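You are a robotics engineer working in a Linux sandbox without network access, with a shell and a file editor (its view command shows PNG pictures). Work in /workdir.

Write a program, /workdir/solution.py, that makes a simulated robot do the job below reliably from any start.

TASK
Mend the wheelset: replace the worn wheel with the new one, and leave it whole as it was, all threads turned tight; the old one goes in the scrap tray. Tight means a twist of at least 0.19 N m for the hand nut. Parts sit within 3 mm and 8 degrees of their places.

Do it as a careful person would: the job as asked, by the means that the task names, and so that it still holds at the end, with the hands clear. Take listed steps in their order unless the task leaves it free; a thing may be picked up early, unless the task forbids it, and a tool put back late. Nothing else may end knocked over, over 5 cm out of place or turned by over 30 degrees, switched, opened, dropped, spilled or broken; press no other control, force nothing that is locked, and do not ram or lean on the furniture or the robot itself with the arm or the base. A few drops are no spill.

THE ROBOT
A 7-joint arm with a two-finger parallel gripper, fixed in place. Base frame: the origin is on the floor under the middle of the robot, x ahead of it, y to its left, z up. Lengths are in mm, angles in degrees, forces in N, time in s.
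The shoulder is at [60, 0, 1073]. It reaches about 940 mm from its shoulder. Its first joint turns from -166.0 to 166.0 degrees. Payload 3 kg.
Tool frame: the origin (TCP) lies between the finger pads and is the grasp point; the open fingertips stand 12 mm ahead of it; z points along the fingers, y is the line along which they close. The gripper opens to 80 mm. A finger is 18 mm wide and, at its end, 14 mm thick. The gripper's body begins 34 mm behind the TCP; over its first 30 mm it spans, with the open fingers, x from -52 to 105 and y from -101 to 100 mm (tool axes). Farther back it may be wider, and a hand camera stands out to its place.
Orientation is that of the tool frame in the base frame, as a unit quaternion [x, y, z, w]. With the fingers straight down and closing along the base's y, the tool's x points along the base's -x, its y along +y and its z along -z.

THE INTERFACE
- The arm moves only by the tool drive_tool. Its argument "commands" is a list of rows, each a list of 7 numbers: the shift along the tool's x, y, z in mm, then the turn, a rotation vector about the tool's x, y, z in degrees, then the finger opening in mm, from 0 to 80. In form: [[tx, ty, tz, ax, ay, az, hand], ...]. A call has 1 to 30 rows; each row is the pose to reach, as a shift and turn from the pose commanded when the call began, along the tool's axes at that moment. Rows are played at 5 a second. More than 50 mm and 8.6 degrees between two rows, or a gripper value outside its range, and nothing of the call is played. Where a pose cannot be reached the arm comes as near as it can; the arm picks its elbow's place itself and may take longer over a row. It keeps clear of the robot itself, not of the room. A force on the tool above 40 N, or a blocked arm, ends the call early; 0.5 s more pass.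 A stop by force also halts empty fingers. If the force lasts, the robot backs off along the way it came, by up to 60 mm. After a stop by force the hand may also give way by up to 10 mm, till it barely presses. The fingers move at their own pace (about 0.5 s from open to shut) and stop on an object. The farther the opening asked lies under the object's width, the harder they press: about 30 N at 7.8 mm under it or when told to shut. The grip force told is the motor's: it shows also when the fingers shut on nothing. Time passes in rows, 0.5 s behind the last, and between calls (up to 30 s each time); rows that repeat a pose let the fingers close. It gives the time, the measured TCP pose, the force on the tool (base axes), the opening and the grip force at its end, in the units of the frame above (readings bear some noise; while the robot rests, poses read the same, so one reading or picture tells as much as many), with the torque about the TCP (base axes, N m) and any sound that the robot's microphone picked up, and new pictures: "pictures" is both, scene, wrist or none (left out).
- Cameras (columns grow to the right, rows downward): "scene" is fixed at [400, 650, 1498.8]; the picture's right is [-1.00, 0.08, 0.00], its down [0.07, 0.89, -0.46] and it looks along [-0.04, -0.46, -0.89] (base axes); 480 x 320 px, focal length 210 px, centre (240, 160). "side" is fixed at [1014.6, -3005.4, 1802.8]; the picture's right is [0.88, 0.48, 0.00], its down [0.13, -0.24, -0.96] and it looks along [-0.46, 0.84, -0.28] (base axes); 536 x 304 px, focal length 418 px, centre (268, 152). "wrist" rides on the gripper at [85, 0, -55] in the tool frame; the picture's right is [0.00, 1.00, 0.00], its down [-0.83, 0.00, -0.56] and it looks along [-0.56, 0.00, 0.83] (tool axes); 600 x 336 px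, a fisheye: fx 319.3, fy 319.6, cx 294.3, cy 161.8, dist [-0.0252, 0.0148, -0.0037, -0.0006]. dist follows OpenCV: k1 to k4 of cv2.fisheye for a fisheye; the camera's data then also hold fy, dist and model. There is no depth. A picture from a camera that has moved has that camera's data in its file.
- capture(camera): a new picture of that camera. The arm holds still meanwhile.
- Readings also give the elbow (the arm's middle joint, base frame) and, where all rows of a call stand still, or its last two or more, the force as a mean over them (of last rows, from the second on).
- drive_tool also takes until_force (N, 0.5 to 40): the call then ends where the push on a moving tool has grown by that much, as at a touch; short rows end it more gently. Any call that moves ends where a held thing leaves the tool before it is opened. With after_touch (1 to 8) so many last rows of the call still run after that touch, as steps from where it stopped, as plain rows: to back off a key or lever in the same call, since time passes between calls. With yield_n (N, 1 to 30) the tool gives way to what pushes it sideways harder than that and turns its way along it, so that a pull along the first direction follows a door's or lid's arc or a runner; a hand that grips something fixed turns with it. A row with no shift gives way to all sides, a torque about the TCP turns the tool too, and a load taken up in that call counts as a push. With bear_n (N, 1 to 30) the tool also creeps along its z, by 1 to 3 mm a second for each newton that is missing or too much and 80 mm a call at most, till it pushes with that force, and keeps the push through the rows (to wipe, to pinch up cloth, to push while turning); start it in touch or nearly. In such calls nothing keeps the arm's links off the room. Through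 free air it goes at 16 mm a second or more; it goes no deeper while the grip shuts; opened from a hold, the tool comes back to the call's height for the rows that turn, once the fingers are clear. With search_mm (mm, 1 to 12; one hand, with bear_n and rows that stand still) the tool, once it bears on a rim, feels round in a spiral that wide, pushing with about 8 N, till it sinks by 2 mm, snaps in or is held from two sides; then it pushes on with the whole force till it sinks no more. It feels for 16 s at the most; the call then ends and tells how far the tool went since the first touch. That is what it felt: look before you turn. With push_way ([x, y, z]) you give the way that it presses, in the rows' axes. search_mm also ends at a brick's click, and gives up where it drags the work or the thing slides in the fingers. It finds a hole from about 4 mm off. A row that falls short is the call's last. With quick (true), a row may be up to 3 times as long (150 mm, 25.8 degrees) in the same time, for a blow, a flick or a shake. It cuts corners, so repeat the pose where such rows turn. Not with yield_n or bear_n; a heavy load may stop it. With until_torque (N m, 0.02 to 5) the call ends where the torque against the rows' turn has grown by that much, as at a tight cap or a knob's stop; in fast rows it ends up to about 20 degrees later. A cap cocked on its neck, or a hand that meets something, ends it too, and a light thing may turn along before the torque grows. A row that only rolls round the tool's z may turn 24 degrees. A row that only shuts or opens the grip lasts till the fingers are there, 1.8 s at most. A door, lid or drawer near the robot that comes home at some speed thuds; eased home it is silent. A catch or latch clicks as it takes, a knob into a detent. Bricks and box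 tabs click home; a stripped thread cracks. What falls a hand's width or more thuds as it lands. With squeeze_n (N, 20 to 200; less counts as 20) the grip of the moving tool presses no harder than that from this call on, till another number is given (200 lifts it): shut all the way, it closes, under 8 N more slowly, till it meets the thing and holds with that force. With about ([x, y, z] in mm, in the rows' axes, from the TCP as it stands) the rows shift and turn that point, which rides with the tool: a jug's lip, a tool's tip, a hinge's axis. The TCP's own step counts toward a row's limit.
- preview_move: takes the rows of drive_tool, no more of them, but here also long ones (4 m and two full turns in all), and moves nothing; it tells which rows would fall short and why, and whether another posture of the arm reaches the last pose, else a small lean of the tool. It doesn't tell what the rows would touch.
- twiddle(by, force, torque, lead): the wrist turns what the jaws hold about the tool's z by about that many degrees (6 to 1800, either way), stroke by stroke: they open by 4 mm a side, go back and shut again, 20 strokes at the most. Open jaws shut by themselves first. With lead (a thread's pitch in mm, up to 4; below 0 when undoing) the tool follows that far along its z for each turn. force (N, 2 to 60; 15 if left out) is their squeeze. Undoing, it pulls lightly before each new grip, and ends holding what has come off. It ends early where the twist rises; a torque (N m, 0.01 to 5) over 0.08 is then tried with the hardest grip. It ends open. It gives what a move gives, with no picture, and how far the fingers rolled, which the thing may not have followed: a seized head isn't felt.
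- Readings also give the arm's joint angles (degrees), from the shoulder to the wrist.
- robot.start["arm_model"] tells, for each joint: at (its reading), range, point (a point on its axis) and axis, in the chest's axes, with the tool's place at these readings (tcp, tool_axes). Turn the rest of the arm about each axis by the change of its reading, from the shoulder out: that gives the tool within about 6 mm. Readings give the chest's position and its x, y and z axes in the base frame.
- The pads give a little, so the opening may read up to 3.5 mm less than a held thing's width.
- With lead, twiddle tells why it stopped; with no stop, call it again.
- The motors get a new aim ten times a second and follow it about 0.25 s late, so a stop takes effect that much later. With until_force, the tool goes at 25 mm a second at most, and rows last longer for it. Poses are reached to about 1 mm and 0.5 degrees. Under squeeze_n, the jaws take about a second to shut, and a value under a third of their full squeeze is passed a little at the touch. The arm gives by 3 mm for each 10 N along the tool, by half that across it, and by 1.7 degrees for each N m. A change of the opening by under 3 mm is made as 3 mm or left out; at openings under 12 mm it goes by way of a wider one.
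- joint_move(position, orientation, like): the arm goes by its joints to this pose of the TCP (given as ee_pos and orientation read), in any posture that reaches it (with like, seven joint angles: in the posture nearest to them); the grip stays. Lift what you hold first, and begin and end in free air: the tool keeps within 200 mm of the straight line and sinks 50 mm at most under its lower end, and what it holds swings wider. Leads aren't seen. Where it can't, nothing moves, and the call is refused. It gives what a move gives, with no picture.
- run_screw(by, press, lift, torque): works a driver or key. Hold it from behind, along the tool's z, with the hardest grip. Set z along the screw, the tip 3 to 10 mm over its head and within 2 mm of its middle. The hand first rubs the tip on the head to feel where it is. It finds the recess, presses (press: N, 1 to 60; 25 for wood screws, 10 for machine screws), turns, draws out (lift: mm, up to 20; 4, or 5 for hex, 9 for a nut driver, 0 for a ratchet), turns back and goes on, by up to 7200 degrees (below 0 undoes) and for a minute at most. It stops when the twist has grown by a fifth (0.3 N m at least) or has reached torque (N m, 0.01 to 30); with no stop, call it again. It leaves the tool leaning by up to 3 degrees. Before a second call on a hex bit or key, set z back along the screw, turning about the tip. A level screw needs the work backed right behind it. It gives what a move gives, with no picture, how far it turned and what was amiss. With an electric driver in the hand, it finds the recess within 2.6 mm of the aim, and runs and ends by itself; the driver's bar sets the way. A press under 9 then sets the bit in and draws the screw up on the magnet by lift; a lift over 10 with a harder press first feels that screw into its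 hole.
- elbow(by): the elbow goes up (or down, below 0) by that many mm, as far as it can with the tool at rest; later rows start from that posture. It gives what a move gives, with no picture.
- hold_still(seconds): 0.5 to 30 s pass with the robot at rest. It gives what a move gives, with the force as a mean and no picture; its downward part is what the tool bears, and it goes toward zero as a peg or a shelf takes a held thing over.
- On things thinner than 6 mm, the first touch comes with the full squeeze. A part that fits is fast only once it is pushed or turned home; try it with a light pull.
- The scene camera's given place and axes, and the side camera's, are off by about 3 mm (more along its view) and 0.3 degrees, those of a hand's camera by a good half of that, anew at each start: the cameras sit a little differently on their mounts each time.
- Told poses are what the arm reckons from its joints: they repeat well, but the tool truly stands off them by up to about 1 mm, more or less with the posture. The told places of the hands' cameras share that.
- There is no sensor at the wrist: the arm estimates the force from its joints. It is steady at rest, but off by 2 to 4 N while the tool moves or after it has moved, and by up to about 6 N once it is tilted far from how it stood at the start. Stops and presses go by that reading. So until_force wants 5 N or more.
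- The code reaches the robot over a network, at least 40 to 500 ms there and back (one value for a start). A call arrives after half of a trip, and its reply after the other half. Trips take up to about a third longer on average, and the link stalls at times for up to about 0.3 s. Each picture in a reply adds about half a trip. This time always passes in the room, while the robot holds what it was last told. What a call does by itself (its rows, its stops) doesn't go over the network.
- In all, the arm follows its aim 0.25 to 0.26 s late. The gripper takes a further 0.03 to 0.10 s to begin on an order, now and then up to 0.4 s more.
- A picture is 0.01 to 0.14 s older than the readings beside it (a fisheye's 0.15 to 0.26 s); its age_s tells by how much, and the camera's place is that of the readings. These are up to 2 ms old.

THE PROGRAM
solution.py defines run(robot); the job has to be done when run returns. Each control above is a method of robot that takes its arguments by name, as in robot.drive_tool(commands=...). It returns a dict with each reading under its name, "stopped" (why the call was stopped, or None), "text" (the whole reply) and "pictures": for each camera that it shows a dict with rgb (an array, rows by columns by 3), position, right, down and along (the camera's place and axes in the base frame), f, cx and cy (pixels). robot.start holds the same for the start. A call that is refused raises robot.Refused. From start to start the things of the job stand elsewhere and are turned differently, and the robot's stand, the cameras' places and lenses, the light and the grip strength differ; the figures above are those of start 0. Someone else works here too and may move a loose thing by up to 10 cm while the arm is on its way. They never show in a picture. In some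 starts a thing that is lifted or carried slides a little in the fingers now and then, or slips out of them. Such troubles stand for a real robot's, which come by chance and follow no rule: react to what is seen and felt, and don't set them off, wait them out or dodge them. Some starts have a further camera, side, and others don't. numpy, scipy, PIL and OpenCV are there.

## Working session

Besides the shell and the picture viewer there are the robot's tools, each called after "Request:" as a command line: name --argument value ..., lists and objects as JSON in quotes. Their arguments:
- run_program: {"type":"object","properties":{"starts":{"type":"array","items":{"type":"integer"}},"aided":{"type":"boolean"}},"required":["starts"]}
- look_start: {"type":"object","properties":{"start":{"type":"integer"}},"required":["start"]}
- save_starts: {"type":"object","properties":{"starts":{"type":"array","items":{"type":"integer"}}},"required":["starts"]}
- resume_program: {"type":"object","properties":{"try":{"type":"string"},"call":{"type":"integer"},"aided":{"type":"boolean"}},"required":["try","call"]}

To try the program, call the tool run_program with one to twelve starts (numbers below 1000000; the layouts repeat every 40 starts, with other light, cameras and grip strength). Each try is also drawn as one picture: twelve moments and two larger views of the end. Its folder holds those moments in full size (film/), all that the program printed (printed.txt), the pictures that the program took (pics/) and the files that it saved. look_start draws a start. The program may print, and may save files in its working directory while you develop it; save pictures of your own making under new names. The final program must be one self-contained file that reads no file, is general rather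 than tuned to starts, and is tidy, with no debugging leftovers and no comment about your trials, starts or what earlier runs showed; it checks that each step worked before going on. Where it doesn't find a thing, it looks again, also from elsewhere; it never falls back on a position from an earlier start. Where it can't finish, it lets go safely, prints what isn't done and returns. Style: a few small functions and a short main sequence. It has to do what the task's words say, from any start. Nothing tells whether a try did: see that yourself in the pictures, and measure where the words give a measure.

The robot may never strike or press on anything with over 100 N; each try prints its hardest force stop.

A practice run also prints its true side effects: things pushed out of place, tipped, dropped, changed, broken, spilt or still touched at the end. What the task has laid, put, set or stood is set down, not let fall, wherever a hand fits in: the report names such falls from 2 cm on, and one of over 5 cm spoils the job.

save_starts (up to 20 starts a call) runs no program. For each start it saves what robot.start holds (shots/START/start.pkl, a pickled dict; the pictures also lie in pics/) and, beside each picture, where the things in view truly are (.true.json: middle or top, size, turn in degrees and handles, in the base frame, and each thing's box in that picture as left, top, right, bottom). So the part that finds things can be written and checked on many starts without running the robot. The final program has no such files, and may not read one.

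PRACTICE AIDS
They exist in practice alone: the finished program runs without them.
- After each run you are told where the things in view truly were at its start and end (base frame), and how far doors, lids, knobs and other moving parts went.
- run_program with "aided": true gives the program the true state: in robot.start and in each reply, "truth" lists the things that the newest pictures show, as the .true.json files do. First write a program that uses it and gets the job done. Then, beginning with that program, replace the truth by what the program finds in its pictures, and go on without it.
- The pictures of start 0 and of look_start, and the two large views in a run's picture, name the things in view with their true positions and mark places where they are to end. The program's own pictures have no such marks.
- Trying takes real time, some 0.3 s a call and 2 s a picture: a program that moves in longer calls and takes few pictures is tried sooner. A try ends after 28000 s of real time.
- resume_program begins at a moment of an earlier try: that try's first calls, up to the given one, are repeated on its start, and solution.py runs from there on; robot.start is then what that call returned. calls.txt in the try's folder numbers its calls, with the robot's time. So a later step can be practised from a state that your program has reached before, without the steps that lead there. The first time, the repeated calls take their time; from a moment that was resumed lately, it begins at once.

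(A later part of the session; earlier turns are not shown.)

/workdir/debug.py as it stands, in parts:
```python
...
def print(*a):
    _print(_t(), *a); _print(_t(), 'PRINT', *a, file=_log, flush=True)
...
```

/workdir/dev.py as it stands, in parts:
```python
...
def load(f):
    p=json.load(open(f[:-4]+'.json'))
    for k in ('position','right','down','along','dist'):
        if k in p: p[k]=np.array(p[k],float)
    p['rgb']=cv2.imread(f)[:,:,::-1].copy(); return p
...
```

Request:
run_program --starts '[346,347,348,349,350,351,352,353,354,355,356,357]'

```text
start 346: the program ran to its end; ended at 604 s after 335 calls; force stops 0; side effects: none; picture: runs/045_start346/film.png
truly, at the start (base frame, mm): roughing wheel middle [433.0, 589.0, 784.0], turned -45.0 degrees; polishing wheel middle [433.0, 589.0, 812.0], turned -45.0 degrees; new wheel middle [330.0, 715.0, 754.0], turned -116.0 degrees; clamp flange middle [433.0, 589.0, 859.0], turned -45.0 degrees; hand nut middle [433.0, 589.0, 878.0], turned -45.0 degrees; worn wheel middle [433.0, 589.0, 840.0], turned -45.0 degrees; scrap tray top [576.0, 510.0, 744.0], turned 135.0 degrees; spray carton middle [154.0, 692.0, 751.0], turned 45.0 degrees
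truly, at the end (base frame, mm): roughing wheel middle [434.0, 589.0, 784.0], turned -45.0 degrees; polishing wheel middle [433.0, 589.0, 812.0], turned -45.0 degrees; new wheel middle [434.0, 589.0, 840.0], turned -43.0 degrees; clamp flange middle [434.0, 589.0, 859.0], turned -101.0 degrees; hand nut middle [433.0, 589.0, 878.0], turned 45.0 degrees; worn wheel middle [573.0, 509.0, 758.0], turned -95.0 degrees; scrap tray top [576.0, 510.0, 744.0], turned 135.0 degrees
truly, parts that move: teal mailer right inner wall turns from 90 (shut) to 0 (open) degrees: 0 at the start, 0 to 0 on the way, 0 at the end; teal mailer right wall top turns from 90 (shut) to 0 (open) degrees: 0 at the start, 0 to 0 on the way, 0 at the end; teal mailer right outer wall turns from 90 (shut) to 0 (open) degrees: -0 at the start, -0 to -0 on the way, -0 at the end; teal mailer right front ear turns from 90 (shut) to 0 (open) degrees: -0 at the start, -0 to -0 on the way, -0 at the end; teal mailer right back ear turns from 90 (shut) to 0 (open) degrees: 0 at the start, 0 to 0 on the way, 0 at the end; teal mailer right lid wing turns from 90 (shut) to 0 (open) degrees: 0 at the start, 0 to 0 on the way, 0 at the end
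the wheel set is mended

start 347: the program ran to its end; ended at 583 s after 338 calls; force stops 0; side effects: none; picture: runs/045_start347/film.png
truly, at the start (base frame, mm): roughing wheel middle [292.0, 589.0, 784.0], turned -45.0 degrees; polishing wheel middle [292.0, 589.0, 812.0], turned -45.0 degrees; new wheel middle [141.0, 634.0, 754.0], turned -71.0 degrees; clamp flange middle [292.0, 589.0, 859.0], turned -45.0 degrees; hand nut middle [292.0, 589.0, 878.0], turned -45.0 degrees; worn wheel middle [292.0, 589.0, 840.0], turned -45.0 degrees; scrap tray top [435.0, 510.0, 744.0], turned 135.0 degrees
truly, at the end (base frame, mm): roughing wheel middle [292.0, 589.0, 784.0], turned -45.0 degrees; polishing wheel middle [292.0, 589.0, 812.0], turned -45.0 degrees; new wheel middle [292.0, 589.0, 840.0], turned -45.0 degrees; clamp flange middle [292.0, 589.0, 859.0], turned -42.0 degrees; hand nut middle [292.0, 589.0, 878.0], turned 143.0 degrees; worn wheel middle [432.0, 507.0, 758.0], turned -105.0 degrees; scrap tray top [435.0, 510.0, 744.0], turned 135.0 degrees
truly, parts that move: teal mailer right inner wall turns from 90 (shut) to 0 (open) degrees: 0 at the start, 0 to 0 on the way, 0 at the end; teal mailer right wall top turns from 90 (shut) to 0 (open) degrees: 0 at the start, 0 to 0 on the way, 0 at the end; teal mailer right back ear turns from 90 (shut) to 0 (open) degrees: 0 at the start, 0 to 0 on the way, 0 at the end; teal mailer right outer wall turns from 90 (shut) to 0 (open) degrees: -0 at the start, -0 to -0 on the way, -0 at the end; teal mailer right lid wing turns from 90 (shut) to 0 (open) degrees: 0 at the start, 0 to 0 on the way, 0 at the end; teal mailer right front ear turns from 90 (shut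) to 0 (open) degrees: -0 at the start, -0 to -0 on the way, -0 at the end; teal mailer lid turns from 90 (shut) to 0 (open) degrees: -0 at the start, -0 to -0 on the way, -0 at the end; teal mailer front wall turns from 90 (shut) to 0 (open) degrees: 0 at the start, 0 to 0 on the way, 0 at the end
the wheel set is mended

start 348: the program ran to its end; ended at 646 s after 332 calls; force stops 0; side effects: none; picture: runs/045_start348/film.png
truly, at the start (base frame, mm): roughing wheel middle [221.0, 660.0, 784.0], turned -45.0 degrees; polishing wheel middle [221.0, 660.0, 812.0], turned -45.0 degrees; new wheel middle [70.0, 725.0, 754.0], turned -79.0 degrees; clamp flange middle [221.0, 660.0, 859.0], turned -45.0 degrees; hand nut middle [221.0, 660.0, 878.0], turned -45.0 degrees; worn wheel middle [221.0, 660.0, 840.0], turned -45.0 degrees; scrap tray top [364.0, 581.0, 744.0], turned 135.0 degrees; marker pin middle [526.0, 346.0, 757.0], turned -45.0 degrees; marker pin middle [547.0, 325.0, 757.0], turned -45.0 degrees; battery middle [479.0, 394.0, 768.0], turned -45.0 degrees; marker pin middle [569.0, 304.0, 757.0], turned -45.0 degrees; target lamp middle [503.0, 369.0, 756.0], turned -45.0 degrees; battery middle [454.0, 419.0, 768.0], turned -45.0 degrees; parts stand middle [509.0, 363.0, 748.0], turned -45.0 degrees; battery cover middle [606.0, 366.0, 751.0], turned -45.0 degrees; lens stop middle [503.0, 475.0, 762.0], turned -45.0 degrees
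truly, at the end (base frame, mm): roughing wheel middle [221.0, 660.0, 784.0], turned -45.0 degrees; polishing wheel middle [221.0, 660.0, 812.0], turned -45.0 degrees; new wheel middle [221.0, 660.0, 840.0], turned -43.0 degrees; clamp flange middle [221.0, 660.0, 859.0], turned -69.0 degrees; hand nut middle [221.0, 660.0, 878.0], turned -142.0 degrees; worn wheel middle [364.0, 580.0, 758.0], turned 10.0 degrees; scrap tray top [364.0, 581.0, 744.0], turned 135.0 degrees
truly, parts that move: teal mailer right inner wall turns from 90 (shut) to 0 (open) degrees: 0 at the start, 0 to 0 on the way, 0 at the end; teal mailer right wall top turns from 90 (shut) to 0 (open) degrees: 0 at the start, 0 to 0 on the way, 0 at the end; teal mailer right outer wall turns from 90 (shut) to 0 (open) degrees: -0 at the start, -0 to -0 on the way, -0 at the end; teal mailer right front ear turns from 90 (shut) to 0 (open) degrees: -0 at the start, -0 to -0 on the way, -0 at the end; teal mailer right back ear turns from 90 (shut) to 0 (open) degrees: 0 at the start, 0 to 0 on the way, 0 at the end; teal mailer right lid wing turns from 90 (shut) to 0 (open) degrees: 0 at the start, 0 to 0 on the way, 0 at the end; teal mailer front wall turns from 90 (shut) to 0 (open) degrees: 0 at the start, 0 to 0 on the way, 0 at the end
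setback: the worn wheel slipped out of the fingers
the wheel set is mended

start 349: the program ran to its end; ended at 619 s after 352 calls; force stops 0; side effects: none; picture: runs/045_start349/film.png
truly, at the start (base frame, mm): roughing wheel middle [363.0, 589.0, 784.0], turned -45.0 degrees; polishing wheel middle [363.0, 589.0, 812.0], turned -45.0 degrees; new wheel middle [310.0, 759.0, 754.0], turned -131.0 degrees; clamp flange middle [363.0, 589.0, 859.0], turned -45.0 degrees; hand nut middle [363.0, 589.0, 878.0], turned -45.0 degrees; worn wheel middle [363.0, 589.0, 840.0], turned -45.0 degrees; scrap tray top [506.0, 510.0, 744.0], turned 135.0 degrees; spray carton middle [83.0, 692.0, 751.0], turned 45.0 degrees
truly, at the end (base frame, mm): roughing wheel middle [363.0, 589.0, 784.0], turned -45.0 degrees; polishing wheel middle [363.0, 589.0, 812.0], turned -45.0 degrees; new wheel middle [363.0, 589.0, 840.0], turned -42.0 degrees; clamp flange middle [363.0, 589.0, 859.0], turned 9.0 degrees; hand nut middle [363.0, 589.0, 878.0], turned 141.0 degrees; worn wheel middle [504.0, 508.0, 758.0], turned 30.0 degrees; scrap tray top [506.0, 510.0, 744.0], turned 135.0 degrees
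truly, parts that move: teal mailer right inner wall turns from 90 (shut) to 0 (open) degrees: 0 at the start, 0 to 0 on the way, 0 at the end; teal mailer right wall top turns from 90 (shut) to 0 (open) degrees: 0 at the start, 0 to 0 on the way, 0 at the end; teal mailer right outer wall turns from 90 (shut) to 0 (open) degrees: -0 at the start, -0 to -0 on the way, -0 at the end; teal mailer right front ear turns from 90 (shut) to 0 (open) degrees: -0 at the start, -0 to -0 on the way, -0 at the end; teal mailer right back ear turns from 90 (shut) to 0 (open) degrees: 0 at the start, 0 to 0 on the way, 0 at the end; teal mailer right lid wing turns from 90 (shut) to 0 (open) degrees: 0 at the start, 0 to 0 on the way, 0 at the end
the wheel set is mended

start 350: the program ran to its end; ended at 606 s after 352 calls; force stops 0; side effects: none; picture: runs/045_start350/film.png
truly, at the start (base frame, mm): roughing wheel middle [221.0, 660.0, 784.0], turned -45.0 degrees; polishing wheel middle [221.0, 660.0, 812.0], turned -45.0 degrees; new wheel middle [173.0, 802.0, 754.0], turned 113.0 degrees; clamp flange middle [221.0, 660.0, 859.0], turned -45.0 degrees; hand nut middle [221.0, 660.0, 878.0], turned -45.0 degrees; worn wheel middle [221.0, 660.0, 840.0], turned -45.0 degrees; scrap tray top [364.0, 581.0, 744.0], turned 135.0 degrees; battery middle [479.0, 394.0, 768.0], turned -45.0 degrees; battery middle [454.0, 419.0, 768.0], turned -45.0 degrees; target lamp middle [503.0, 369.0, 756.0], turned -45.0 degrees; marker pin middle [526.0, 346.0, 757.0], turned -45.0 degrees; marker pin middle [547.0, 325.0, 757.0], turned -45.0 degrees; parts stand middle [509.0, 363.0, 748.0], turned -45.0 degrees; marker pin middle [569.0, 304.0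, 757.0], turned -45.0 degrees; lens stop middle [503.0, 475.0, 762.0], turned -45.0 degrees; axis wheel middle [560.0, 426.0, 746.0], turned -45.0 degrees
truly, at the end (base frame, mm): roughing wheel middle [221.0, 660.0, 784.0], turned -45.0 degrees; polishing wheel middle [221.0, 660.0, 812.0], turned -45.0 degrees; new wheel middle [222.0, 660.0, 840.0], turned -43.0 degrees; clamp flange middle [221.0, 660.0, 859.0], turned -79.0 degrees; hand nut middle [221.0, 660.0, 878.0], turned 67.0 degrees; worn wheel middle [364.0, 577.0, 758.0], turned 15.0 degrees; scrap tray top [364.0, 581.0, 744.0], turned 135.0 degrees
truly, parts that move: teal mailer right inner wall turns from 90 (shut) to 0 (open) degrees: 0 at the start, 0 to 0 on the way, 0 at the end; teal mailer right wall top turns from 90 (shut) to 0 (open) degrees: 0 at the start, 0 to 0 on the way, 0 at the end; teal mailer right outer wall turns from 90 (shut) to 0 (open) degrees: -0 at the start, -0 to -0 on the way, -0 at the end; teal mailer right front ear turns from 90 (shut) to 0 (open) degrees: -0 at the start, -0 to -0 on the way, -0 at the end; teal mailer right back ear turns from 90 (shut) to 0 (open) degrees: 0 at the start, 0 to 0 on the way, 0 at the end; teal mailer right lid wing turns from 90 (shut) to 0 (open) degrees: 0 at the start, 0 to 0 on the way, 0 at the end; teal mailer lid turns from 90 (shut) to 0 (open) degrees: -0 at the start, -0 to -0 on the way, -0 at the end; teal mailer tuck flap turns from 90 (shut) to 0 (open) degrees: -0 at the start, -0 to -0 on the way, -0 at the end
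setback: the new wheel slipped out of the fingers
the wheel set is mended

start 351: the program ran to its end; ended at 592 s after 321 calls; force stops 0; side effects: none; picture: runs/045_start351/film.png
truly, at the start (base frame, mm): roughing wheel middle [390.0, 623.0, 784.0], turned 0.0 degrees; polishing wheel middle [390.0, 623.0, 812.0], turned 0.0 degrees; new wheel middle [231.0, 660.0, 754.0], turned -158.0 degrees; clamp flange middle [390.0, 623.0, 859.0], turned 0.0 degrees; hand nut middle [390.0, 623.0, 878.0], turned 0.0 degrees; worn wheel middle [390.0, 623.0, 840.0], turned 0.0 degrees; scrap tray top [547.0, 668.0, 744.0], turned 180.0 degrees; spray carton middle [120.0, 498.0, 751.0], turned 90.0 degrees; teal mailer right front ear middle [-45.0, 468.0, 741.0], turned to -0.0 degrees (shut 90.0, open 0.0); teal mailer right inner wall middle [34.0, 555.0, 741.0], turned to 0.0 degrees (shut 90.0, open 0.0); teal mailer right wall top middle [0.0, 555.0, 741.0], turned to 0.0 degrees (shut 90.0, open 0.0); cloth carton middle [122.0, 618.0, 749.0], turned 90.0 degrees; teal mailer right outer wall middle [-35.0, 555.0, 741.0], turned to -0.0 degrees (shut 90.0, open 0.0)
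truly, at the end (base frame, mm): roughing wheel middle [390.0, 623.0, 784.0], turned 0.0 degrees; polishing wheel middle [390.0, 623.0, 812.0], turned 0.0 degrees; new wheel middle [391.0, 623.0, 840.0], turned -1.0 degrees; clamp flange middle [390.0, 623.0, 859.0], turned -33.0 degrees; hand nut middle [390.0, 623.0, 878.0], turned 74.0 degrees; worn wheel middle [543.0, 662.0, 758.0], turned 134.0 degrees; scrap tray top [547.0, 668.0, 744.0], turned 180.0 degrees; spray carton middle [120.0, 498.0, 751.0], turned 90.0 degrees
truly, parts that move: teal mailer right front ear turns from 90 (shut) to 0 (open) degrees: -0 at the start, -0 to -0 on the way, -0 at the end; teal mailer right inner wall turns from 90 (shut) to 0 (open) degrees: 0 at the start, 0 to 0 on the way, 0 at the end; teal mailer right wall top turns from 90 (shut) to 0 (open) degrees: 0 at the start, 0 to 0 on the way, 0 at the end; teal mailer right outer wall turns from 90 (shut) to 0 (open) degrees: -0 at the start, -0 to -0 on the way, -0 at the end; teal mailer right lid wing turns from 90 (shut) to 0 (open) degrees: 0 at the start, 0 to 0 on the way, 0 at the end; teal mailer right back ear turns from 90 (shut) to 0 (open) degrees: 0 at the start, 0 to 0 on the way, 0 at the end; teal mailer lid turns from 90 (shut) to 0 (open) degrees: -0 at the start, -0 to -0 on the way, -0 at the end; teal mailer tuck flap turns from 90 (shut) to 0 (open) degrees: -0 at the start, -0 to -0 on the way, -0 at the end
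the wheel set is mended

start 352: the program ran to its end; ended at 579 s after 318 calls; force stops 0; side effects: none; picture: runs/045_start352/film.png
truly, at the start (base frame, mm): roughing wheel middle [573.0, 260.0, 784.0], turned -90.0 degrees; polishing wheel middle [573.0, 260.0, 812.0], turned -90.0 degrees; new wheel middle [609.0, 424.0, 754.0], turned -63.0 degrees; clamp flange middle [573.0, 260.0, 859.0], turned -90.0 degrees; hand nut middle [573.0, 260.0, 878.0], turned -90.0 degrees; worn wheel middle [573.0, 260.0, 840.0], turned -90.0 degrees; scrap tray top [618.0, 103.0, 744.0], turned 90.0 degrees; battery middle [567.0, -75.0, 768.0], turned -90.0 degrees; scrap tray middle [618.0, 103.0, 750.0], turned -90.0 degrees; battery middle [567.0, -110.0, 768.0], turned -90.0 degrees
truly, at the end (base frame, mm): roughing wheel middle [573.0, 260.0, 784.0], turned -90.0 degrees; polishing wheel middle [573.0, 260.0, 812.0], turned -90.0 degrees; new wheel middle [573.0, 260.0, 840.0], turned -89.0 degrees; clamp flange middle [573.0, 260.0, 859.0], turned -124.0 degrees; hand nut middle [573.0, 260.0, 878.0], turned 96.0 degrees; worn wheel middle [616.0, 102.0, 758.0], turned -50.0 degrees; scrap tray top [618.0, 103.0, 744.0], turned 90.0 degrees; scrap tray middle [618.0, 103.0, 750.0], turned -90.0 degrees
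truly, parts that move: teal mailer right inner wall turns from 90 (shut) to 0 (open) degrees: 0 at the start, 0 to 0 on the way, 0 at the end; teal mailer right wall top turns from 90 (shut) to 0 (open) degrees: 0 at the start, 0 to 0 on the way, 0 at the end; teal mailer right outer wall turns from 90 (shut) to 0 (open) degrees: -0 at the start, -0 to -0 on the way, -0 at the end; teal mailer right front ear turns from 90 (shut) to 0 (open) degrees: -0 at the start, -0 to -0 on the way, -0 at the end; teal mailer right back ear turns from 90 (shut) to 0 (open) degrees: 0 at the start, 0 to 0 on the way, 0 at the end; teal mailer right lid wing turns from 90 (shut) to 0 (open) degrees: 0 at the start, 0 to 0 on the way, 0 at the end
the wheel set is mended

start 353: the program ran to its end; ended at 645 s after 381 calls; force stops 0; side effects: none; picture: runs/045_start353/film.png
truly, at the start (base frame, mm): roughing wheel middle [723.0, 260.0, 784.0], turned -90.0 degrees; polishing wheel middle [723.0, 260.0, 812.0], turned -90.0 degrees; new wheel middle [822.0, 399.0, 754.0], turned -166.0 degrees; clamp flange middle [723.0, 260.0, 859.0], turned -90.0 degrees; hand nut middle [723.0, 260.0, 878.0], turned -90.0 degrees; worn wheel middle [723.0, 260.0, 840.0], turned -90.0 degrees; scrap tray top [768.0, 103.0, 744.0], turned 90.0 degrees
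truly, at the end (base frame, mm): roughing wheel middle [723.0, 260.0, 784.0], turned -90.0 degrees; polishing wheel middle [723.0, 260.0, 812.0], turned -90.0 degrees; new wheel middle [724.0, 260.0, 840.0], turned -87.0 degrees; clamp flange middle [723.0, 261.0, 859.0], turned -174.0 degrees; hand nut middle [723.0, 260.0, 878.0], turned -92.0 degrees; worn wheel middle [766.0, 103.0, 758.0], turned -20.0 degrees; scrap tray top [768.0, 103.0, 744.0], turned 90.0 degrees
truly, parts that move: teal mailer right inner wall turns from 90 (shut) to 0 (open) degrees: 0 at the start, 0 to 0 on the way, 0 at the end; teal mailer right wall top turns from 90 (shut) to 0 (open) degrees: 0 at the start, 0 to 0 on the way, 0 at the end; teal mailer right outer wall turns from 90 (shut) to 0 (open) degrees: -0 at the start, -0 to -0 on the way, -0 at the end; teal mailer right front ear turns from 90 (shut) to 0 (open) degrees: -0 at the start, -0 to -0 on the way, -0 at the end; teal mailer right back ear turns from 90 (shut) to 0 (open) degrees: 0 at the start, 0 to 0 on the way, 0 at the end; teal mailer right lid wing turns from 90 (shut) to 0 (open) degrees: 0 at the start, 0 to 0 on the way, 0 at the end
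setback: the new wheel needs another grip
while letting go: the new wheel slipped out of the fingers
setback: the new wheel needs another grip
the wheel set is mended

start 354: the program ran to its end; ended at 637 s after 363 calls; force stops 0; side effects: none; picture: runs/045_start354/film.png
truly, at the start (base frame, mm): roughing wheel middle [257.0, 695.0, 784.0], turned -45.0 degrees; polishing wheel middle [257.0, 695.0, 812.0], turned -45.0 degrees; new wheel middle [145.0, 796.0, 754.0], turned 133.0 degrees; clamp flange middle [257.0, 695.0, 859.0], turned -45.0 degrees; hand nut middle [257.0, 695.0, 878.0], turned -45.0 degrees; worn wheel middle [257.0, 695.0, 840.0], turned -45.0 degrees; scrap tray top [400.0, 616.0, 744.0], turned 135.0 degrees
truly, at the end (base frame, mm): roughing wheel middle [257.0, 695.0, 784.0], turned -45.0 degrees; polishing wheel middle [257.0, 695.0, 812.0], turned -45.0 degrees; new wheel middle [257.0, 696.0, 840.0], turned -45.0 degrees; clamp flange middle [257.0, 695.0, 859.0], turned -52.0 degrees; hand nut middle [257.0, 695.0, 878.0], turned 35.0 degrees; worn wheel middle [398.0, 614.0, 758.0], turned 10.0 degrees; scrap tray top [400.0, 616.0, 744.0], turned 135.0 degrees
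truly, parts that move: teal mailer right inner wall turns from 90 (shut) to 0 (open) degrees: 0 at the start, 0 to 0 on the way, 0 at the end; teal mailer right wall top turns from 90 (shut) to 0 (open) degrees: 0 at the start, 0 to 0 on the way, 0 at the end; teal mailer right outer wall turns from 90 (shut) to 0 (open) degrees: -0 at the start, -0 to -0 on the way, -0 at the end; teal mailer right front ear turns from 90 (shut) to 0 (open) degrees: -0 at the start, -0 to -0 on the way, -0 at the end; teal mailer right back ear turns from 90 (shut) to 0 (open) degrees: 0 at the start, 0 to 0 on the way, 0 at the end; teal mailer right lid wing turns from 90 (shut) to 0 (open) degrees: 0 at the start, 0 to 0 on the way, 0 at the end; teal mailer front wall turns from 90 (shut) to 0 (open) degrees: 0 at the start, 0 to 0 on the way, 0 at the end
setback: the new wheel needs another grip
the wheel set is mended

start 355: the program ran to its end; ended at 1357 s after 754 calls; force stops 0; side effects: ws scrap was pushed out of place; picture: runs/045_start355/film.png
truly, at the start (base frame, mm): roughing wheel middle [695.0, -257.0, 784.0], turned -135.0 degrees; polishing wheel middle [695.0, -257.0, 812.0], turned -135.0 degrees; new wheel middle [879.0, -198.0, 754.0], turned -141.0 degrees; clamp flange middle [695.0, -257.0, 859.0], turned -135.0 degrees; hand nut middle [695.0, -257.0, 878.0], turned -135.0 degrees; worn wheel middle [695.0, -257.0, 840.0], turned -135.0 degrees; scrap tray top [616.0, -400.0, 744.0], turned 45.0 degrees
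truly, at the end (base frame, mm): roughing wheel middle [695.0, -257.0, 784.0], turned -135.0 degrees; polishing wheel middle [695.0, -257.0, 812.0], turned -135.0 degrees; new wheel middle [879.0, -198.0, 754.0], turned -141.0 degrees; clamp flange middle [695.0, -257.0, 859.0], turned -135.0 degrees; hand nut middle [511.0, -191.0, 763.0], turned -156.0 degrees; worn wheel middle [695.0, -257.0, 840.0], turned -135.0 degrees; scrap tray top [553.0, -150.0, 744.0], turned 95.0 degrees; scrap tray middle [553.0, -150.0, 750.0], turned -85.0 degrees
truly, parts that move: teal mailer right inner wall turns from 90 (shut) to 0 (open) degrees: 0 at the start, 0 to 0 on the way, 0 at the end; teal mailer right wall top turns from 90 (shut) to 0 (open) degrees: 0 at the start, 0 to 0 on the way, 0 at the end; teal mailer right outer wall turns from 90 (shut) to 0 (open) degrees: -0 at the start, -0 to -0 on the way, -0 at the end; teal mailer right back ear turns from 90 (shut) to 0 (open) degrees: 0 at the start, 0 to 0 on the way, 0 at the end; teal mailer right lid wing turns from 90 (shut) to 0 (open) degrees: 0 at the start, 0 to 0 on the way, 0 at the end; teal mailer right front ear turns from 90 (shut) to 0 (open) degrees: -0 at the start, -0 to -0 on the way, -0 at the end
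setback: the hand nut slipped out of the fingers
setback: the hand nut was not found
setback: the hand nut does not stay where it was seen
setback: the hand nut does not stay where it was seen
setback: the hand nut does not stay where it was seen
setback: the hand nut does not stay where it was seen
setback: the hand nut does not stay where it was seen
setback: the hand nut does not stay where it was seen
stopped: too many setbacks; not done: take off the hand nut, take off the clamp flange, scrap the worn wheel, put on the new wheel, put on the clamp flange, put on the hand nut

start 356: the program ran to its end; ended at 641 s after 402 calls; force stops 0; side effects: none; picture: runs/045_start356/film.png
truly, at the start (base frame, mm): roughing wheel middle [240.0, 573.0, 784.0], turned 0.0 degrees; polishing wheel middle [240.0, 573.0, 812.0], turned 0.0 degrees; new wheel middle [230.0, 684.0, 754.0], turned -30.0 degrees; clamp flange middle [240.0, 573.0, 859.0], turned 0.0 degrees; hand nut middle [240.0, 573.0, 878.0], turned 0.0 degrees; worn wheel middle [240.0, 573.0, 840.0], turned 0.0 degrees; scrap tray top [397.0, 618.0, 744.0], turned 180.0 degrees; teal mailer right front ear middle [-195.0, 418.0, 741.0], turned to -0.0 degrees (shut 90.0, open 0.0); spray carton middle [-30.0, 448.0, 751.0], turned 90.0 degrees; teal mailer right inner wall middle [-116.0, 505.0, 741.0], turned to 0.0 degrees (shut 90.0, open 0.0); teal mailer right wall top middle [-150.0, 505.0, 741.0], turned to 0.0 degrees (shut 90.0, open 0.0); teal mailer right outer wall middle [-185.0, 505.0, 741.0], turned to -0.0 degrees (shut 90.0, open 0.0); teal mailer front wall middle [-320.0, 417.0, 741.0], turned to 0.0 degrees (shut 90.0, open 0.0); cloth carton middle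 [-28.0, 568.0, 749.0], turned 90.0 degrees; teal mailer right back ear middle [-195.0, 592.0, 741.0], turned to 0.0 degrees (shut 90.0, open 0.0); teal mailer middle [-320.0, 505.0, 741.0], turned 0.0 degrees
truly, at the end (base frame, mm): roughing wheel middle [240.0, 573.0, 784.0], turned 0.0 degrees; polishing wheel middle [240.0, 573.0, 812.0], turned 0.0 degrees; new wheel middle [241.0, 573.0, 840.0], turned 0.0 degrees; clamp flange middle [240.0, 573.0, 859.0], turned -50.0 degrees; hand nut middle [240.0, 573.0, 878.0], turned 84.0 degrees; worn wheel middle [394.0, 618.0, 758.0], turned -95.0 degrees; scrap tray top [397.0, 618.0, 744.0], turned 180.0 degrees
truly, parts that move: teal mailer right front ear turns from 90 (shut) to 0 (open) degrees: -0 at the start, -0 to -0 on the way, -0 at the end; teal mailer right inner wall turns from 90 (shut) to 0 (open) degrees: 0 at the start, 0 to 0 on the way, 0 at the end; teal mailer right wall top turns from 90 (shut) to 0 (open) degrees: 0 at the start, 0 to 0 on the way, 0 at the end; teal mailer right outer wall turns from 90 (shut) to 0 (open) degrees: -0 at the start, -0 to -0 on the way, -0 at the end; teal mailer front wall turns from 90 (shut) to 0 (open) degrees: 0 at the start, 0 to 0 on the way, 0 at the end; teal mailer right back ear turns from 90 (shut) to 0 (open) degrees: 0 at the start, 0 to 0 on the way, 0 at the end; teal mailer right lid wing turns from 90 (shut) to 0 (open) degrees: 0 at the start, 0 to 0 on the way, 0 at the end
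setback: the new wheel needs another grip
the wheel set is mended

start 357: the program ran to its end; ended at 595 s after 367 calls; force stops 0; side effects: none; picture: runs/045_start357/film.png
truly, at the start (base frame, mm): roughing wheel middle [575.0, 518.0, 784.0], turned -45.0 degrees; polishing wheel middle [575.0, 518.0, 812.0], turned -45.0 degrees; new wheel middle [561.0, 683.0, 754.0], turned 6.0 degrees; clamp flange middle [575.0, 518.0, 859.0], turned -45.0 degrees; hand nut middle [575.0, 518.0, 878.0], turned -45.0 degrees; worn wheel middle [575.0, 518.0, 840.0], turned -45.0 degrees; scrap tray top [718.0, 439.0, 744.0], turned 135.0 degrees
truly, at the end (base frame, mm): roughing wheel middle [575.0, 518.0, 784.0], turned -45.0 degrees; polishing wheel middle [575.0, 519.0, 812.0], turned -45.0 degrees; new wheel middle [575.0, 518.0, 840.0], turned -42.0 degrees; clamp flange middle [576.0, 518.0, 859.0], turned -7.0 degrees; hand nut middle [575.0, 518.0, 878.0], turned -37.0 degrees; worn wheel middle [716.0, 438.0, 758.0], turned -76.0 degrees; scrap tray top [718.0, 439.0, 744.0], turned 135.0 degrees
truly, parts that move: teal mailer right inner wall turns from 90 (shut) to 0 (open) degrees: 0 at the start, 0 to 0 on the way, 0 at the end; teal mailer right wall top turns from 90 (shut) to 0 (open) degrees: 0 at the start, 0 to 0 on the way, 0 at the end; teal mailer right outer wall turns from 90 (shut) to 0 (open) degrees: -0 at the start, -0 to -0 on the way, -0 at the end; teal mailer right back ear turns from 90 (shut) to 0 (open) degrees: 0 at the start, 0 to 0 on the way, 0 at the end; teal mailer right front ear turns from 90 (shut) to 0 (open) degrees: -0 at the start, -0 to -0 on the way, -0 at the end; teal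 mailer right lid wing turns from 90 (shut) to 0 (open) degrees: 0 at the start, 0 to 0 on the way, 0 at the end
setback: the worn wheel slipped out of the fingers
setback: the new wheel needs another grip
the wheel set is mended
```

View /workdir/runs/045_start355/film.png

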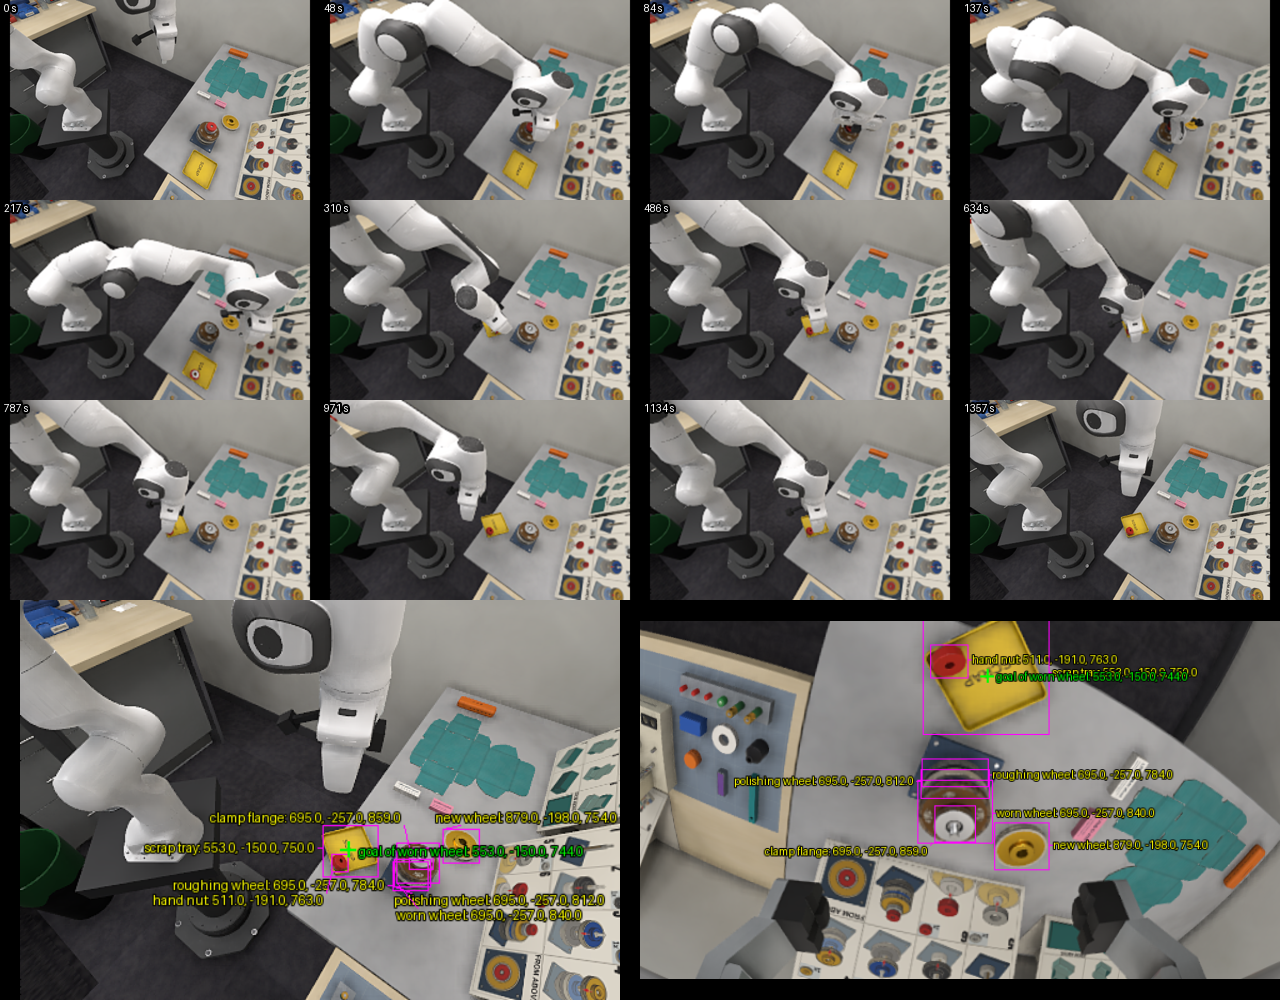

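```bash
cd /workdir && ls runs/045_start355/pics | head -8; ls runs/045_start355/pics | wc -l; grep -n joint_move runs/045_start355/calls.txt; cat mont.py; echo ------; cat mkresume.py; echo ------; cat debug.py; echo -----; cat exp.py; echo -----; cat rv.py; echo ----; cat drop.py; echo ----; cat /tmp/edlib.py
```

```text
000_scene.json
000_scene.png
000_side.json
000_side.png
000_wrist.json
000_wrist.png
004_wrist.json
004_wrist.png
540
2:2 2.9 s joint_move
97:97 158.6 s joint_move
211:211 373.3 s joint_move
340:340 617.1 s joint_move
418:418 759.3 s joint_move
498:498 898.9 s joint_move
589:589 1065.0 s joint_move
671:671 1209.2 s joint_move
751:751 1353.1 s joint_move
754:754 1356.8 s joint_move
import sys,cv2,numpy as np
out=sys.argv[1]; cols=int(sys.argv[2]); sc=float(sys.argv[3]); fs=sys.argv[4:]
ims=[]
for f in fs:
    i=cv2.resize(cv2.imread(f),None,fx=sc,fy=sc,interpolation=cv2.INTER_CUBIC if sc>1 else cv2.INTER_AREA)
    cv2.putText(i,'/'.join(f.replace('pics/','').split('/')[-2:]),(3,12),0,0.4,(0,255,0),1); ims.append(i)
h=max(i.shape[0] for i in ims); w=max(i.shape[1] for i in ims)
ims=[cv2.copyMakeBorder(i,0,h-i.shape[0],0,w-i.shape[1],0) for i in ims]
while len(ims)%cols: ims.append(np.zeros_like(ims[0]))
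cv2.imwrite(out,np.vstack([np.hstack(ims[i:i+cols]) for i in range(0,len(ims),cols)]))
------
"""mkresume.py run:clock:step ... -> solution.py that resumes after a slip; picks by robot clock"""
import re,sys
cases={}
for a in sys.argv[1:]:
    run,clock,k=a.split(':'); L=open(f'runs/{run}/log.txt').read()
    foot,cam=[[float(v) for v in m.split()] for m in re.findall(r'\[([^]]*)\]',re.search('FOOT.*',L).group())]
    key=re.search(r' KEY (\S+)',L)
    call=[l.split()[0] for l in open(f'runs/{run}/calls.txt') if f' {clock} s' in l]
    print(run,'call',call)
    cases[float(clock)]=(foot,cam,float(key.group(1)) if key and int(k)>=3 else None,int(k))
open('exp.py','w').write(f'''

CASES={cases}
def run(robot):
    foot, cam, key, k = CASES[min(CASES, key=lambda c: abs(c - robot.start['clock']))]
    robot.start = robot.drive_tool(commands=[[0,0,0,0,0,0,0]]*2, pictures="wrist")
    arm = Arm(robot); arm.camera[:3, 3] = cam; arm.opening = 0
    bench = Bench(arm, np.array(foot)); bench.key = key
    step, part = [(take_off, NUT), (take_off, FLANGE), (scrap, WORN), (put_on, NEW), (put_on, FLANGE), (put_on, NUT)][k]
    bench.mounted = set([[WORN, FLANGE], [WORN], [], [], [NEW], [NEW, FLANGE]][k] + [LOWER])
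    bench.last_seen[part] = None; arm.held_at = arm.tool[:3, 3]
    arm.rest(1); let_go(bench)
    try: persist(partial(step, bench, part), partial(let_go, bench)); print('done')
    except Setback as e: print('failed', e)
    let_go(bench)
''')
open('solution.py','w').write(''.join(open(f).read() for f in ('main.py','debug.py','exp.py')))
------


# ======== practice wrapper
np.set_printoptions(suppress=True, precision=2, linewidth=200)
import time as _time
_S = {}
def _t(): return f"{_S['arm'].reading['clock']:6.1f}" if 'arm' in _S else ''
def _d(p): return 'None' if p is None else f"{p[:3,3]} tilt {tilt_of(p):.1f} x {bearing(p[:3,0]):.1f}"
_play = Arm.play
def play(self, rows, **o):
    _S['arm'] = self
    try: return _play(self, rows, **o)
    finally:
        l = self.reading; _S['n'] = _S.get('n', 0) + 1
        known = ('clock','ee_pos','orientation','ft_force','mean force','wrist_torque','gripper_width','grip_force','joint','elbow','chest','picture')
        extra = [x[:110] for x in l['text'].split('\n') if not x.startswith(known)]
        _log.write(f"{_t()} #{_S['n']} rows {len(rows)} {o} p {l['ee_pos']} sw {swing_of(self.tool):.1f} tilt {tilt_of(self.tool):.1f} F {l['ft_force']} Tz {l['wrist_torque'][2]} w {l['gripper_width']} g {l['grip_force']} j {np.int32(l['joint angles'])} {extra or ''}\n"); _log.flush()
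Arm.play = play
_log = open('log.txt', 'w')
_print = print
def print(*a):
    _print(_t(), *a); _print(_t(), 'PRINT', *a, file=_log, flush=True)
def note(*a): _print(_t(), *a, file=_log, flush=True)
_fit = fit_edges
def fit_edges(*a):
    r = _fit(*a); _S.setdefault('sh', []).append(round(float(r[1]), 2)); return r
_measure = measure
def measure(view, part, *a, **k):
    _S['sh'] = []
    p = _measure(view, part, *a, **k)
    tr = [t for t in _S['arm'].reading.get('truth', []) if t['name'] == part.name]
    s = ''
    if tr:
        t = tr[0]; s = f"TRUE {t['centre']} tilt {t['tilt']} key {(t['yaw'] + 90) % 360 - 180}"
        if p is not None:
            s += f" ERR {apply(p, (0, 0, t['size'][2] / 2)) - t['centre']} {tilt_of(p) - t['tilt']:.1f}"
            if part.keyed: s += f" KEYERR {(bearing(p[:3,0]) - t['yaw'] + 270) % 360 - 180:.1f}"
    note('  MEASURE', part.name, 'held' if _S['arm'].held else '', _S['sh'], _d(p), s)
    return p
def _wrap(name):
    f = globals()[name]
    def g(*a, **k):
        note('>>', name, *[x.name for x in a if isinstance(x, Part)])
        r = f(*a, **k)
        if name == 'check_hold': note('  HOLD', a[0].hold[:3, 3], 'axis', np.degrees(a[0].hold[:2, 2]), 'yaw', round(bearing(a[0].hold[:3, 0]), 1))
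        if name == 'find_spindle': note('  FOOT', r, 'shift', a[0].camera[:3,3])
        if name == 'find_key': note('  KEY', a[0].key)
        if name in ('spot_tray', 'spot_edgewise', 'tighten', 'set_down', 'find_room', 'is_scrapped', 'spot_spindles'): note('  ->', name, r)
        if name in ('plan_grip', 'plan_put'): note('  PLAN', r[:3, 3], 'swing', round(swing_of(r)), 'tilt', round(tilt_of(r), 1))
        return r
    globals()[name] = g
for _n in 'find_spindle spot_spindles spot_tray find_key locate check_hold plan_grip plan_put take draw_off draw_clear set_down park lay_in_tray tip_over spot_edgewise turn_over wiggle slide_on check_seated unscrew tighten find_room screw_on let_go'.split(): _wrap(_n)

import pickle as _pk
_look = Arm.look
_views = []
def look(self):
    v = _look(self)
    _views.append(dict(clock=self.reading['clock'], ee_pos=self.reading['ee_pos'], orientation=self.reading['orientation'], gripper_width=self.reading['gripper_width'], camera=self.camera.copy(), held=self.held and self.held.name, hold=self.hold, truth=self.reading.get('truth'), position=v.picture['position']))
    _pk.dump(_views, open('views.pkl', 'wb')); note('  VIEW', len(_views) - 1)
    return v
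Arm.look = look

_face = Arm.face
def face(self, d):
    _S['arm'] = self
    _face(self, d); note('  FACE', round(d), self.reading['ee_pos'], np.int32(self.reading['joint angles']), self.reading['stopped'])
Arm.face = face
_play3 = Arm.play
def play3(self, rows, **o):
    if _S.get('n', 0) > 1300: raise SystemExit('too long')
    return _play3(self, rows, **o)
Arm.play = play3
-----


CASES={153.3: ([440.21, 573.45, 741.6], [83.23, -0.5, -53.92], None, 0), 196.5: ([256.66, 695.06, 740.7], [84.97, -0.56, -57.19], None, 1), 421.2: ([390.51, 622.37, 740.5], [83.59, 0.46, -56.01], -90.65994586507956, 5)}
def run(robot):
    foot, cam, key, k = CASES[min(CASES, key=lambda c: abs(c - robot.start['clock']))]
    robot.start = robot.drive_tool(commands=[[0,0,0,0,0,0,0]]*2, pictures="wrist")
    arm = Arm(robot); arm.camera[:3, 3] = cam; arm.opening = 0
    bench = Bench(arm, np.array(foot)); bench.key = key
    step, part = [(take_off, NUT), (take_off, FLANGE), (scrap, WORN), (put_on, NEW), (put_on, FLANGE), (put_on, NUT)][k]
    bench.mounted = set([[WORN, FLANGE], [WORN], [], [], [NEW], [NEW, FLANGE]][k] + [LOWER])
    bench.last_seen[part] = None; arm.held_at = arm.tool[:3, 3]
    arm.rest(1); let_go(bench)
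    try: persist(partial(step, bench, part), partial(let_go, bench)); print('done')
    except Setback as e: print('failed', e)
    let_go(bench)
-----
"""replay views of a practice run: views(folder) -> list of (View, meta)"""
import sys; sys.path.insert(0,'/workdir')
from dev import *
import main as M
PARTS={p.name:p for p in (M.NUT,M.FLANGE,M.WORN,M.NEW,M.LOWER,M.UPTURNED)}
def files(run): return sorted(glob.glob(f'/workdir/runs/{run}/pics/*_wrist.png'),key=lambda f:int(f.split('/')[-1].split('_')[0]))[1:]
def metas(run): return pickle.load(open(f'/workdir/runs/{run}/views.pkl','rb'))
def view(run,i):
    m=metas(run)[i]; p=load(files(run)[i])
    assert np.allclose(p['position'],m['position'],atol=.2)
    a=M.Arm.__new__(M.Arm); a.reading=m; a.camera=m['camera']; a.held=PARTS.get(m['held']); a.hold=m['hold']
    return M.View(p,a),m
if __name__=='__main__':
    # rv.py cols scale run:i,j,k ...
    ims=[]
    for a in sys.argv[3:]:
        run,idx=a.split(':')
        for i in map(int,idx.split(',')):
            im=cv2.resize(cv2.imread(files(run)[i]),None,fx=float(sys.argv[2]),fy=float(sys.argv[2]),interpolation=cv2.INTER_CUBIC)
            cv2.putText(im,f'{run}:{i}',(3,12),0,0.4,(0,255,0),1); ims.append(im)
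    c=int(sys.argv[1])
    while len(ims)%c: ims.append(0*ims[0])
    cv2.imwrite('/workdir/v/a.png',np.vstack([np.hstack(ims[i:i+c]) for i in range(0,len(ims),c)]))
----

# ======== practice: lets go of the held part at random moments while it is carried across
_rng = np.random.default_rng()
_play2 = Arm.play
_drops = {}
def play2(self, rows, **o):
    rows = np.array(rows, float)
    moving = self.held and not o and norm((self.tool[:3, :3] @ rows[-1][:3])[:2]) > 60 and self.held is not UPTURNED
    if moving and self.held.name not in _drops and _rng.random() < 0.6:
        k = _rng.integers(len(rows)); part = self.held
        _drops[part.name] = 1
        self.reading = self.robot.drive_tool(commands=[[*map(float, r), float(0 if i < k else part.width + 8)] for i, r in enumerate(rows[:k + 2])])
        print('DROP', part.name, self.reading['ee_pos'])
        return _play2(self, np.zeros((3, 6)))
    return _play2(self, rows, **o)
Arm.play = play2
----
s=open('/workdir/main.py').read()
def rep(a,b,n=1):
    global s
    assert s.count(a)>=1, a
    assert n==0 or s.count(a)==n, (s.count(a),a)
    s=s.replace(a,b)
def between(a,b,new):
    global s
    i=s.index(a); j=s.index(b,i)
    s=s[:i]+new+s[j:]
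def save(): open('/workdir/main.py','w').write(s)
```

```bash
cd /workdir && python3 - <<'E'
import glob,json
T={int(l.split()[0]):l.split()[1] for l in open('runs/045_start355/calls.txt')}
for f in sorted(glob.glob('runs/045_start355/pics/*_wrist.json')):
    n=int(f.split('/')[-1][:3])
    if 85<n<235: 
        j=json.load(open(f)); print(n,T.get(n),[round(v) for v in j['position']],end=' | ')
E
sed -n 88,98p runs/045_start355/calls.txt
```

```text
125 217.9 [549, -200, 1060] | 127 221.1 [635, -400, 1061] | 130 223.8 [837, -314, 1060] | 134 231.7 [751, -113, 1060] | 136 234.5 [716, -210, 1060] | 138 237.1 [711, -283, 990] | 141 240.8 [761, -385, 990] | 143 247.7 [625, -86, 1059] | 145 252.4 [457, -80, 1060] | 148 256.9 [388, -182, 1061] | 150 260.1 [483, -313, 1060] | 152 262.9 [644, -328, 1060] | 155 267.3 [718, -262, 990] | 157 269.9 [550, -199, 1060] | 160 277.9 [549, -199, 1060] | 162 281.3 [515, -370, 991] | 167 287.0 [525, -358, 844] | 168 288.4 [525, -358, 844] | 171 293.5 [525, -358, 814] | 180 308.0 [466, -199, 845] | 190 332.5 [404, -135, 1059] | 192 337.2 [469, -160, 991] | 197 348.2 [549, -211, 891] | 198 349.2 [549, -211, 891] | 201 354.9 [549, -210, 862] | 219 392.7 [405, -134, 1060] | 221 395.1 [493, -335, 1060] | 223 399.9 [694, -245, 1060] | 227 407.4 [605, -44, 1060] | 229 411.1 [716, -211, 1059] | 231 414.5 [709, -282, 990] | 233 417.8 [760, -384, 991] | 88 142.7 s drive_tool
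89 143.5 s drive_tool
90 145.0 s drive_tool
91 148.2 s drive_tool
92 149.2 s drive_tool
93 150.2 s drive_tool
94 151.5 s drive_tool
95 152.5 s drive_tool
96 153.8 s drive_tool
97 158.6 s joint_move
98 160.2 s drive_tool
```

```bash
cd /workdir && P=runs/045_start355/pics && python3 mont.py v/a.png 2 1.0 $P/162_wrist.png $P/168_wrist.png $P/171_wrist.png $P/180_wrist.png $P/192_wrist.png $P/201_wrist.png && ls $P | grep png | sed -n 10,45p | tr '\n' ' '
```

```text
025_wrist.png 030_wrist.png 033_wrist.png 036_wrist.png 038_wrist.png 041_wrist.png 125_wrist.png 127_wrist.png 130_wrist.png 134_wrist.png 136_wrist.png 138_wrist.png 141_wrist.png 143_wrist.png 145_wrist.png 148_wrist.png 150_wrist.png 152_wrist.png 155_wrist.png 157_wrist.png 160_wrist.png 162_wrist.png 167_wrist.png 168_wrist.png 171_wrist.png 180_wrist.png 190_wrist.png 192_wrist.png 197_wrist.png 198_wrist.png 201_wrist.png 219_wrist.png 221_wrist.png 223_wrist.png 227_wrist.png 229_wrist.png 
```

View /workdir/v/a.png

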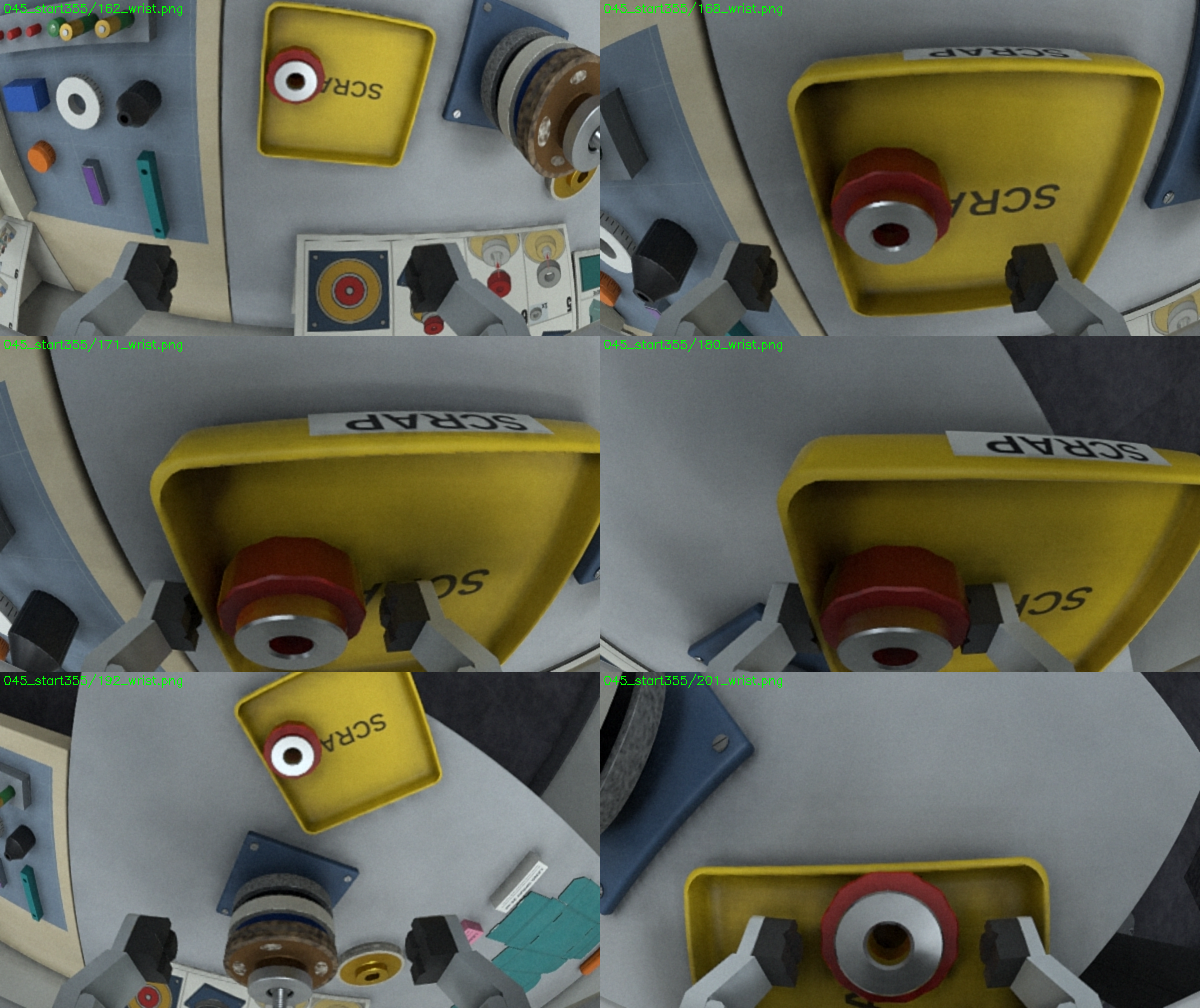

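```bash
cd /workdir && python3 - <<'E'
import glob,re,collections,numpy as np
W=collections.defaultdict(list)
for f in sorted(glob.glob('runs/0[1-4]*/log.txt')):
    part=None
    for l in open(f):
        m=re.search(r'>> take (.*)',l)
        if m: part=m.group(1).strip()
        m=re.search(r"rows 1 \{'squeeze_n': 200\}.* w (\S+) g (\S+)",l)
        if part and m and float(m.group(2))>5 and float(m.group(1))>20:
            W[part].append(float(m.group(1))); part=None
for k,v in W.items(): print(k,len(v),np.percentile(v,[0,2,10,50,90,98,100]).round(1))
E
ls runs/045_start355/pics | grep png | sed -n 45,110p | cut -c1-3 | tr '\n' ' '; cat dev.py
```

```text
hand nut 180 [41.4 41.5 41.7 42.9 43.6 43.7 43.8]
clamp flange 180 [50.7 50.8 50.9 52.5 53.2 53.4 55.1]
worn wheel 102 [44.4 44.8 45.1 45.3 45.6 45.6 45.6]
new wheel 99 [44.6 44.8 45.  45.2 45.6 45.7 45.8]
upturned nut 8 [41.9 41.9 42.1 42.7 43.4 43.5 43.5]
229 231 233 236 238 240 242 244 247 253 255 257 261 263 265 267 269 272 274 276 278 280 282 285 294 296 299 301 303 306 308 313 314 317 319 321 323 328 329 332 334 336 340 341 345 347 349 351 355 356 359 362 364 366 370 371 374 376 379 383 384 391 393 395 400 401 import pickle,json,glob,numpy as np,cv2
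np.set_printoptions(suppress=True, precision=2, linewidth=200)
def truth(s):
    T={}
    for f in glob.glob(f'/workdir/shots/{s}/pics/*.true.json'):
        for t in json.load(open(f))['things']: T[t['name']]=t
    return T
def start(s): return pickle.load(open(f'/workdir/shots/{s}/start.pkl','rb'))
def load(f):
    p=json.load(open(f[:-4]+'.json'))
    for k in ('position','right','down','along','dist'):
        if k in p: p[k]=np.array(p[k],float)
    p['rgb']=cv2.imread(f)[:,:,::-1].copy(); return p
def project(p,X):
    d=(np.asarray(X,float)-p['position'])@np.array([p['right'],p['down'],p['along']]).T
    if 'dist' in p:
        r=np.hypot(d[...,0],d[...,1])+1e-9; th=np.arctan2(r,d[...,2]); k=p['dist']
        s=th*(1+k[0]*th**2+k[1]*th**4+k[2]*th**6+k[3]*th**8)/r
    else: s=1/np.maximum(d[...,2],1e-6)
    return np.stack([p['cx']+p['f']*s*d[...,0],p['cy']+p.get('fy',p['f'])*s*d[...,1]],-1)
def sample(p,X,img=None):
    uv=project(p,X).astype(np.float32)
    return cv2.remap(p['rgb'] if img is None else img,uv[...,0],uv[...,1],cv2.INTER_LINEAR)
```

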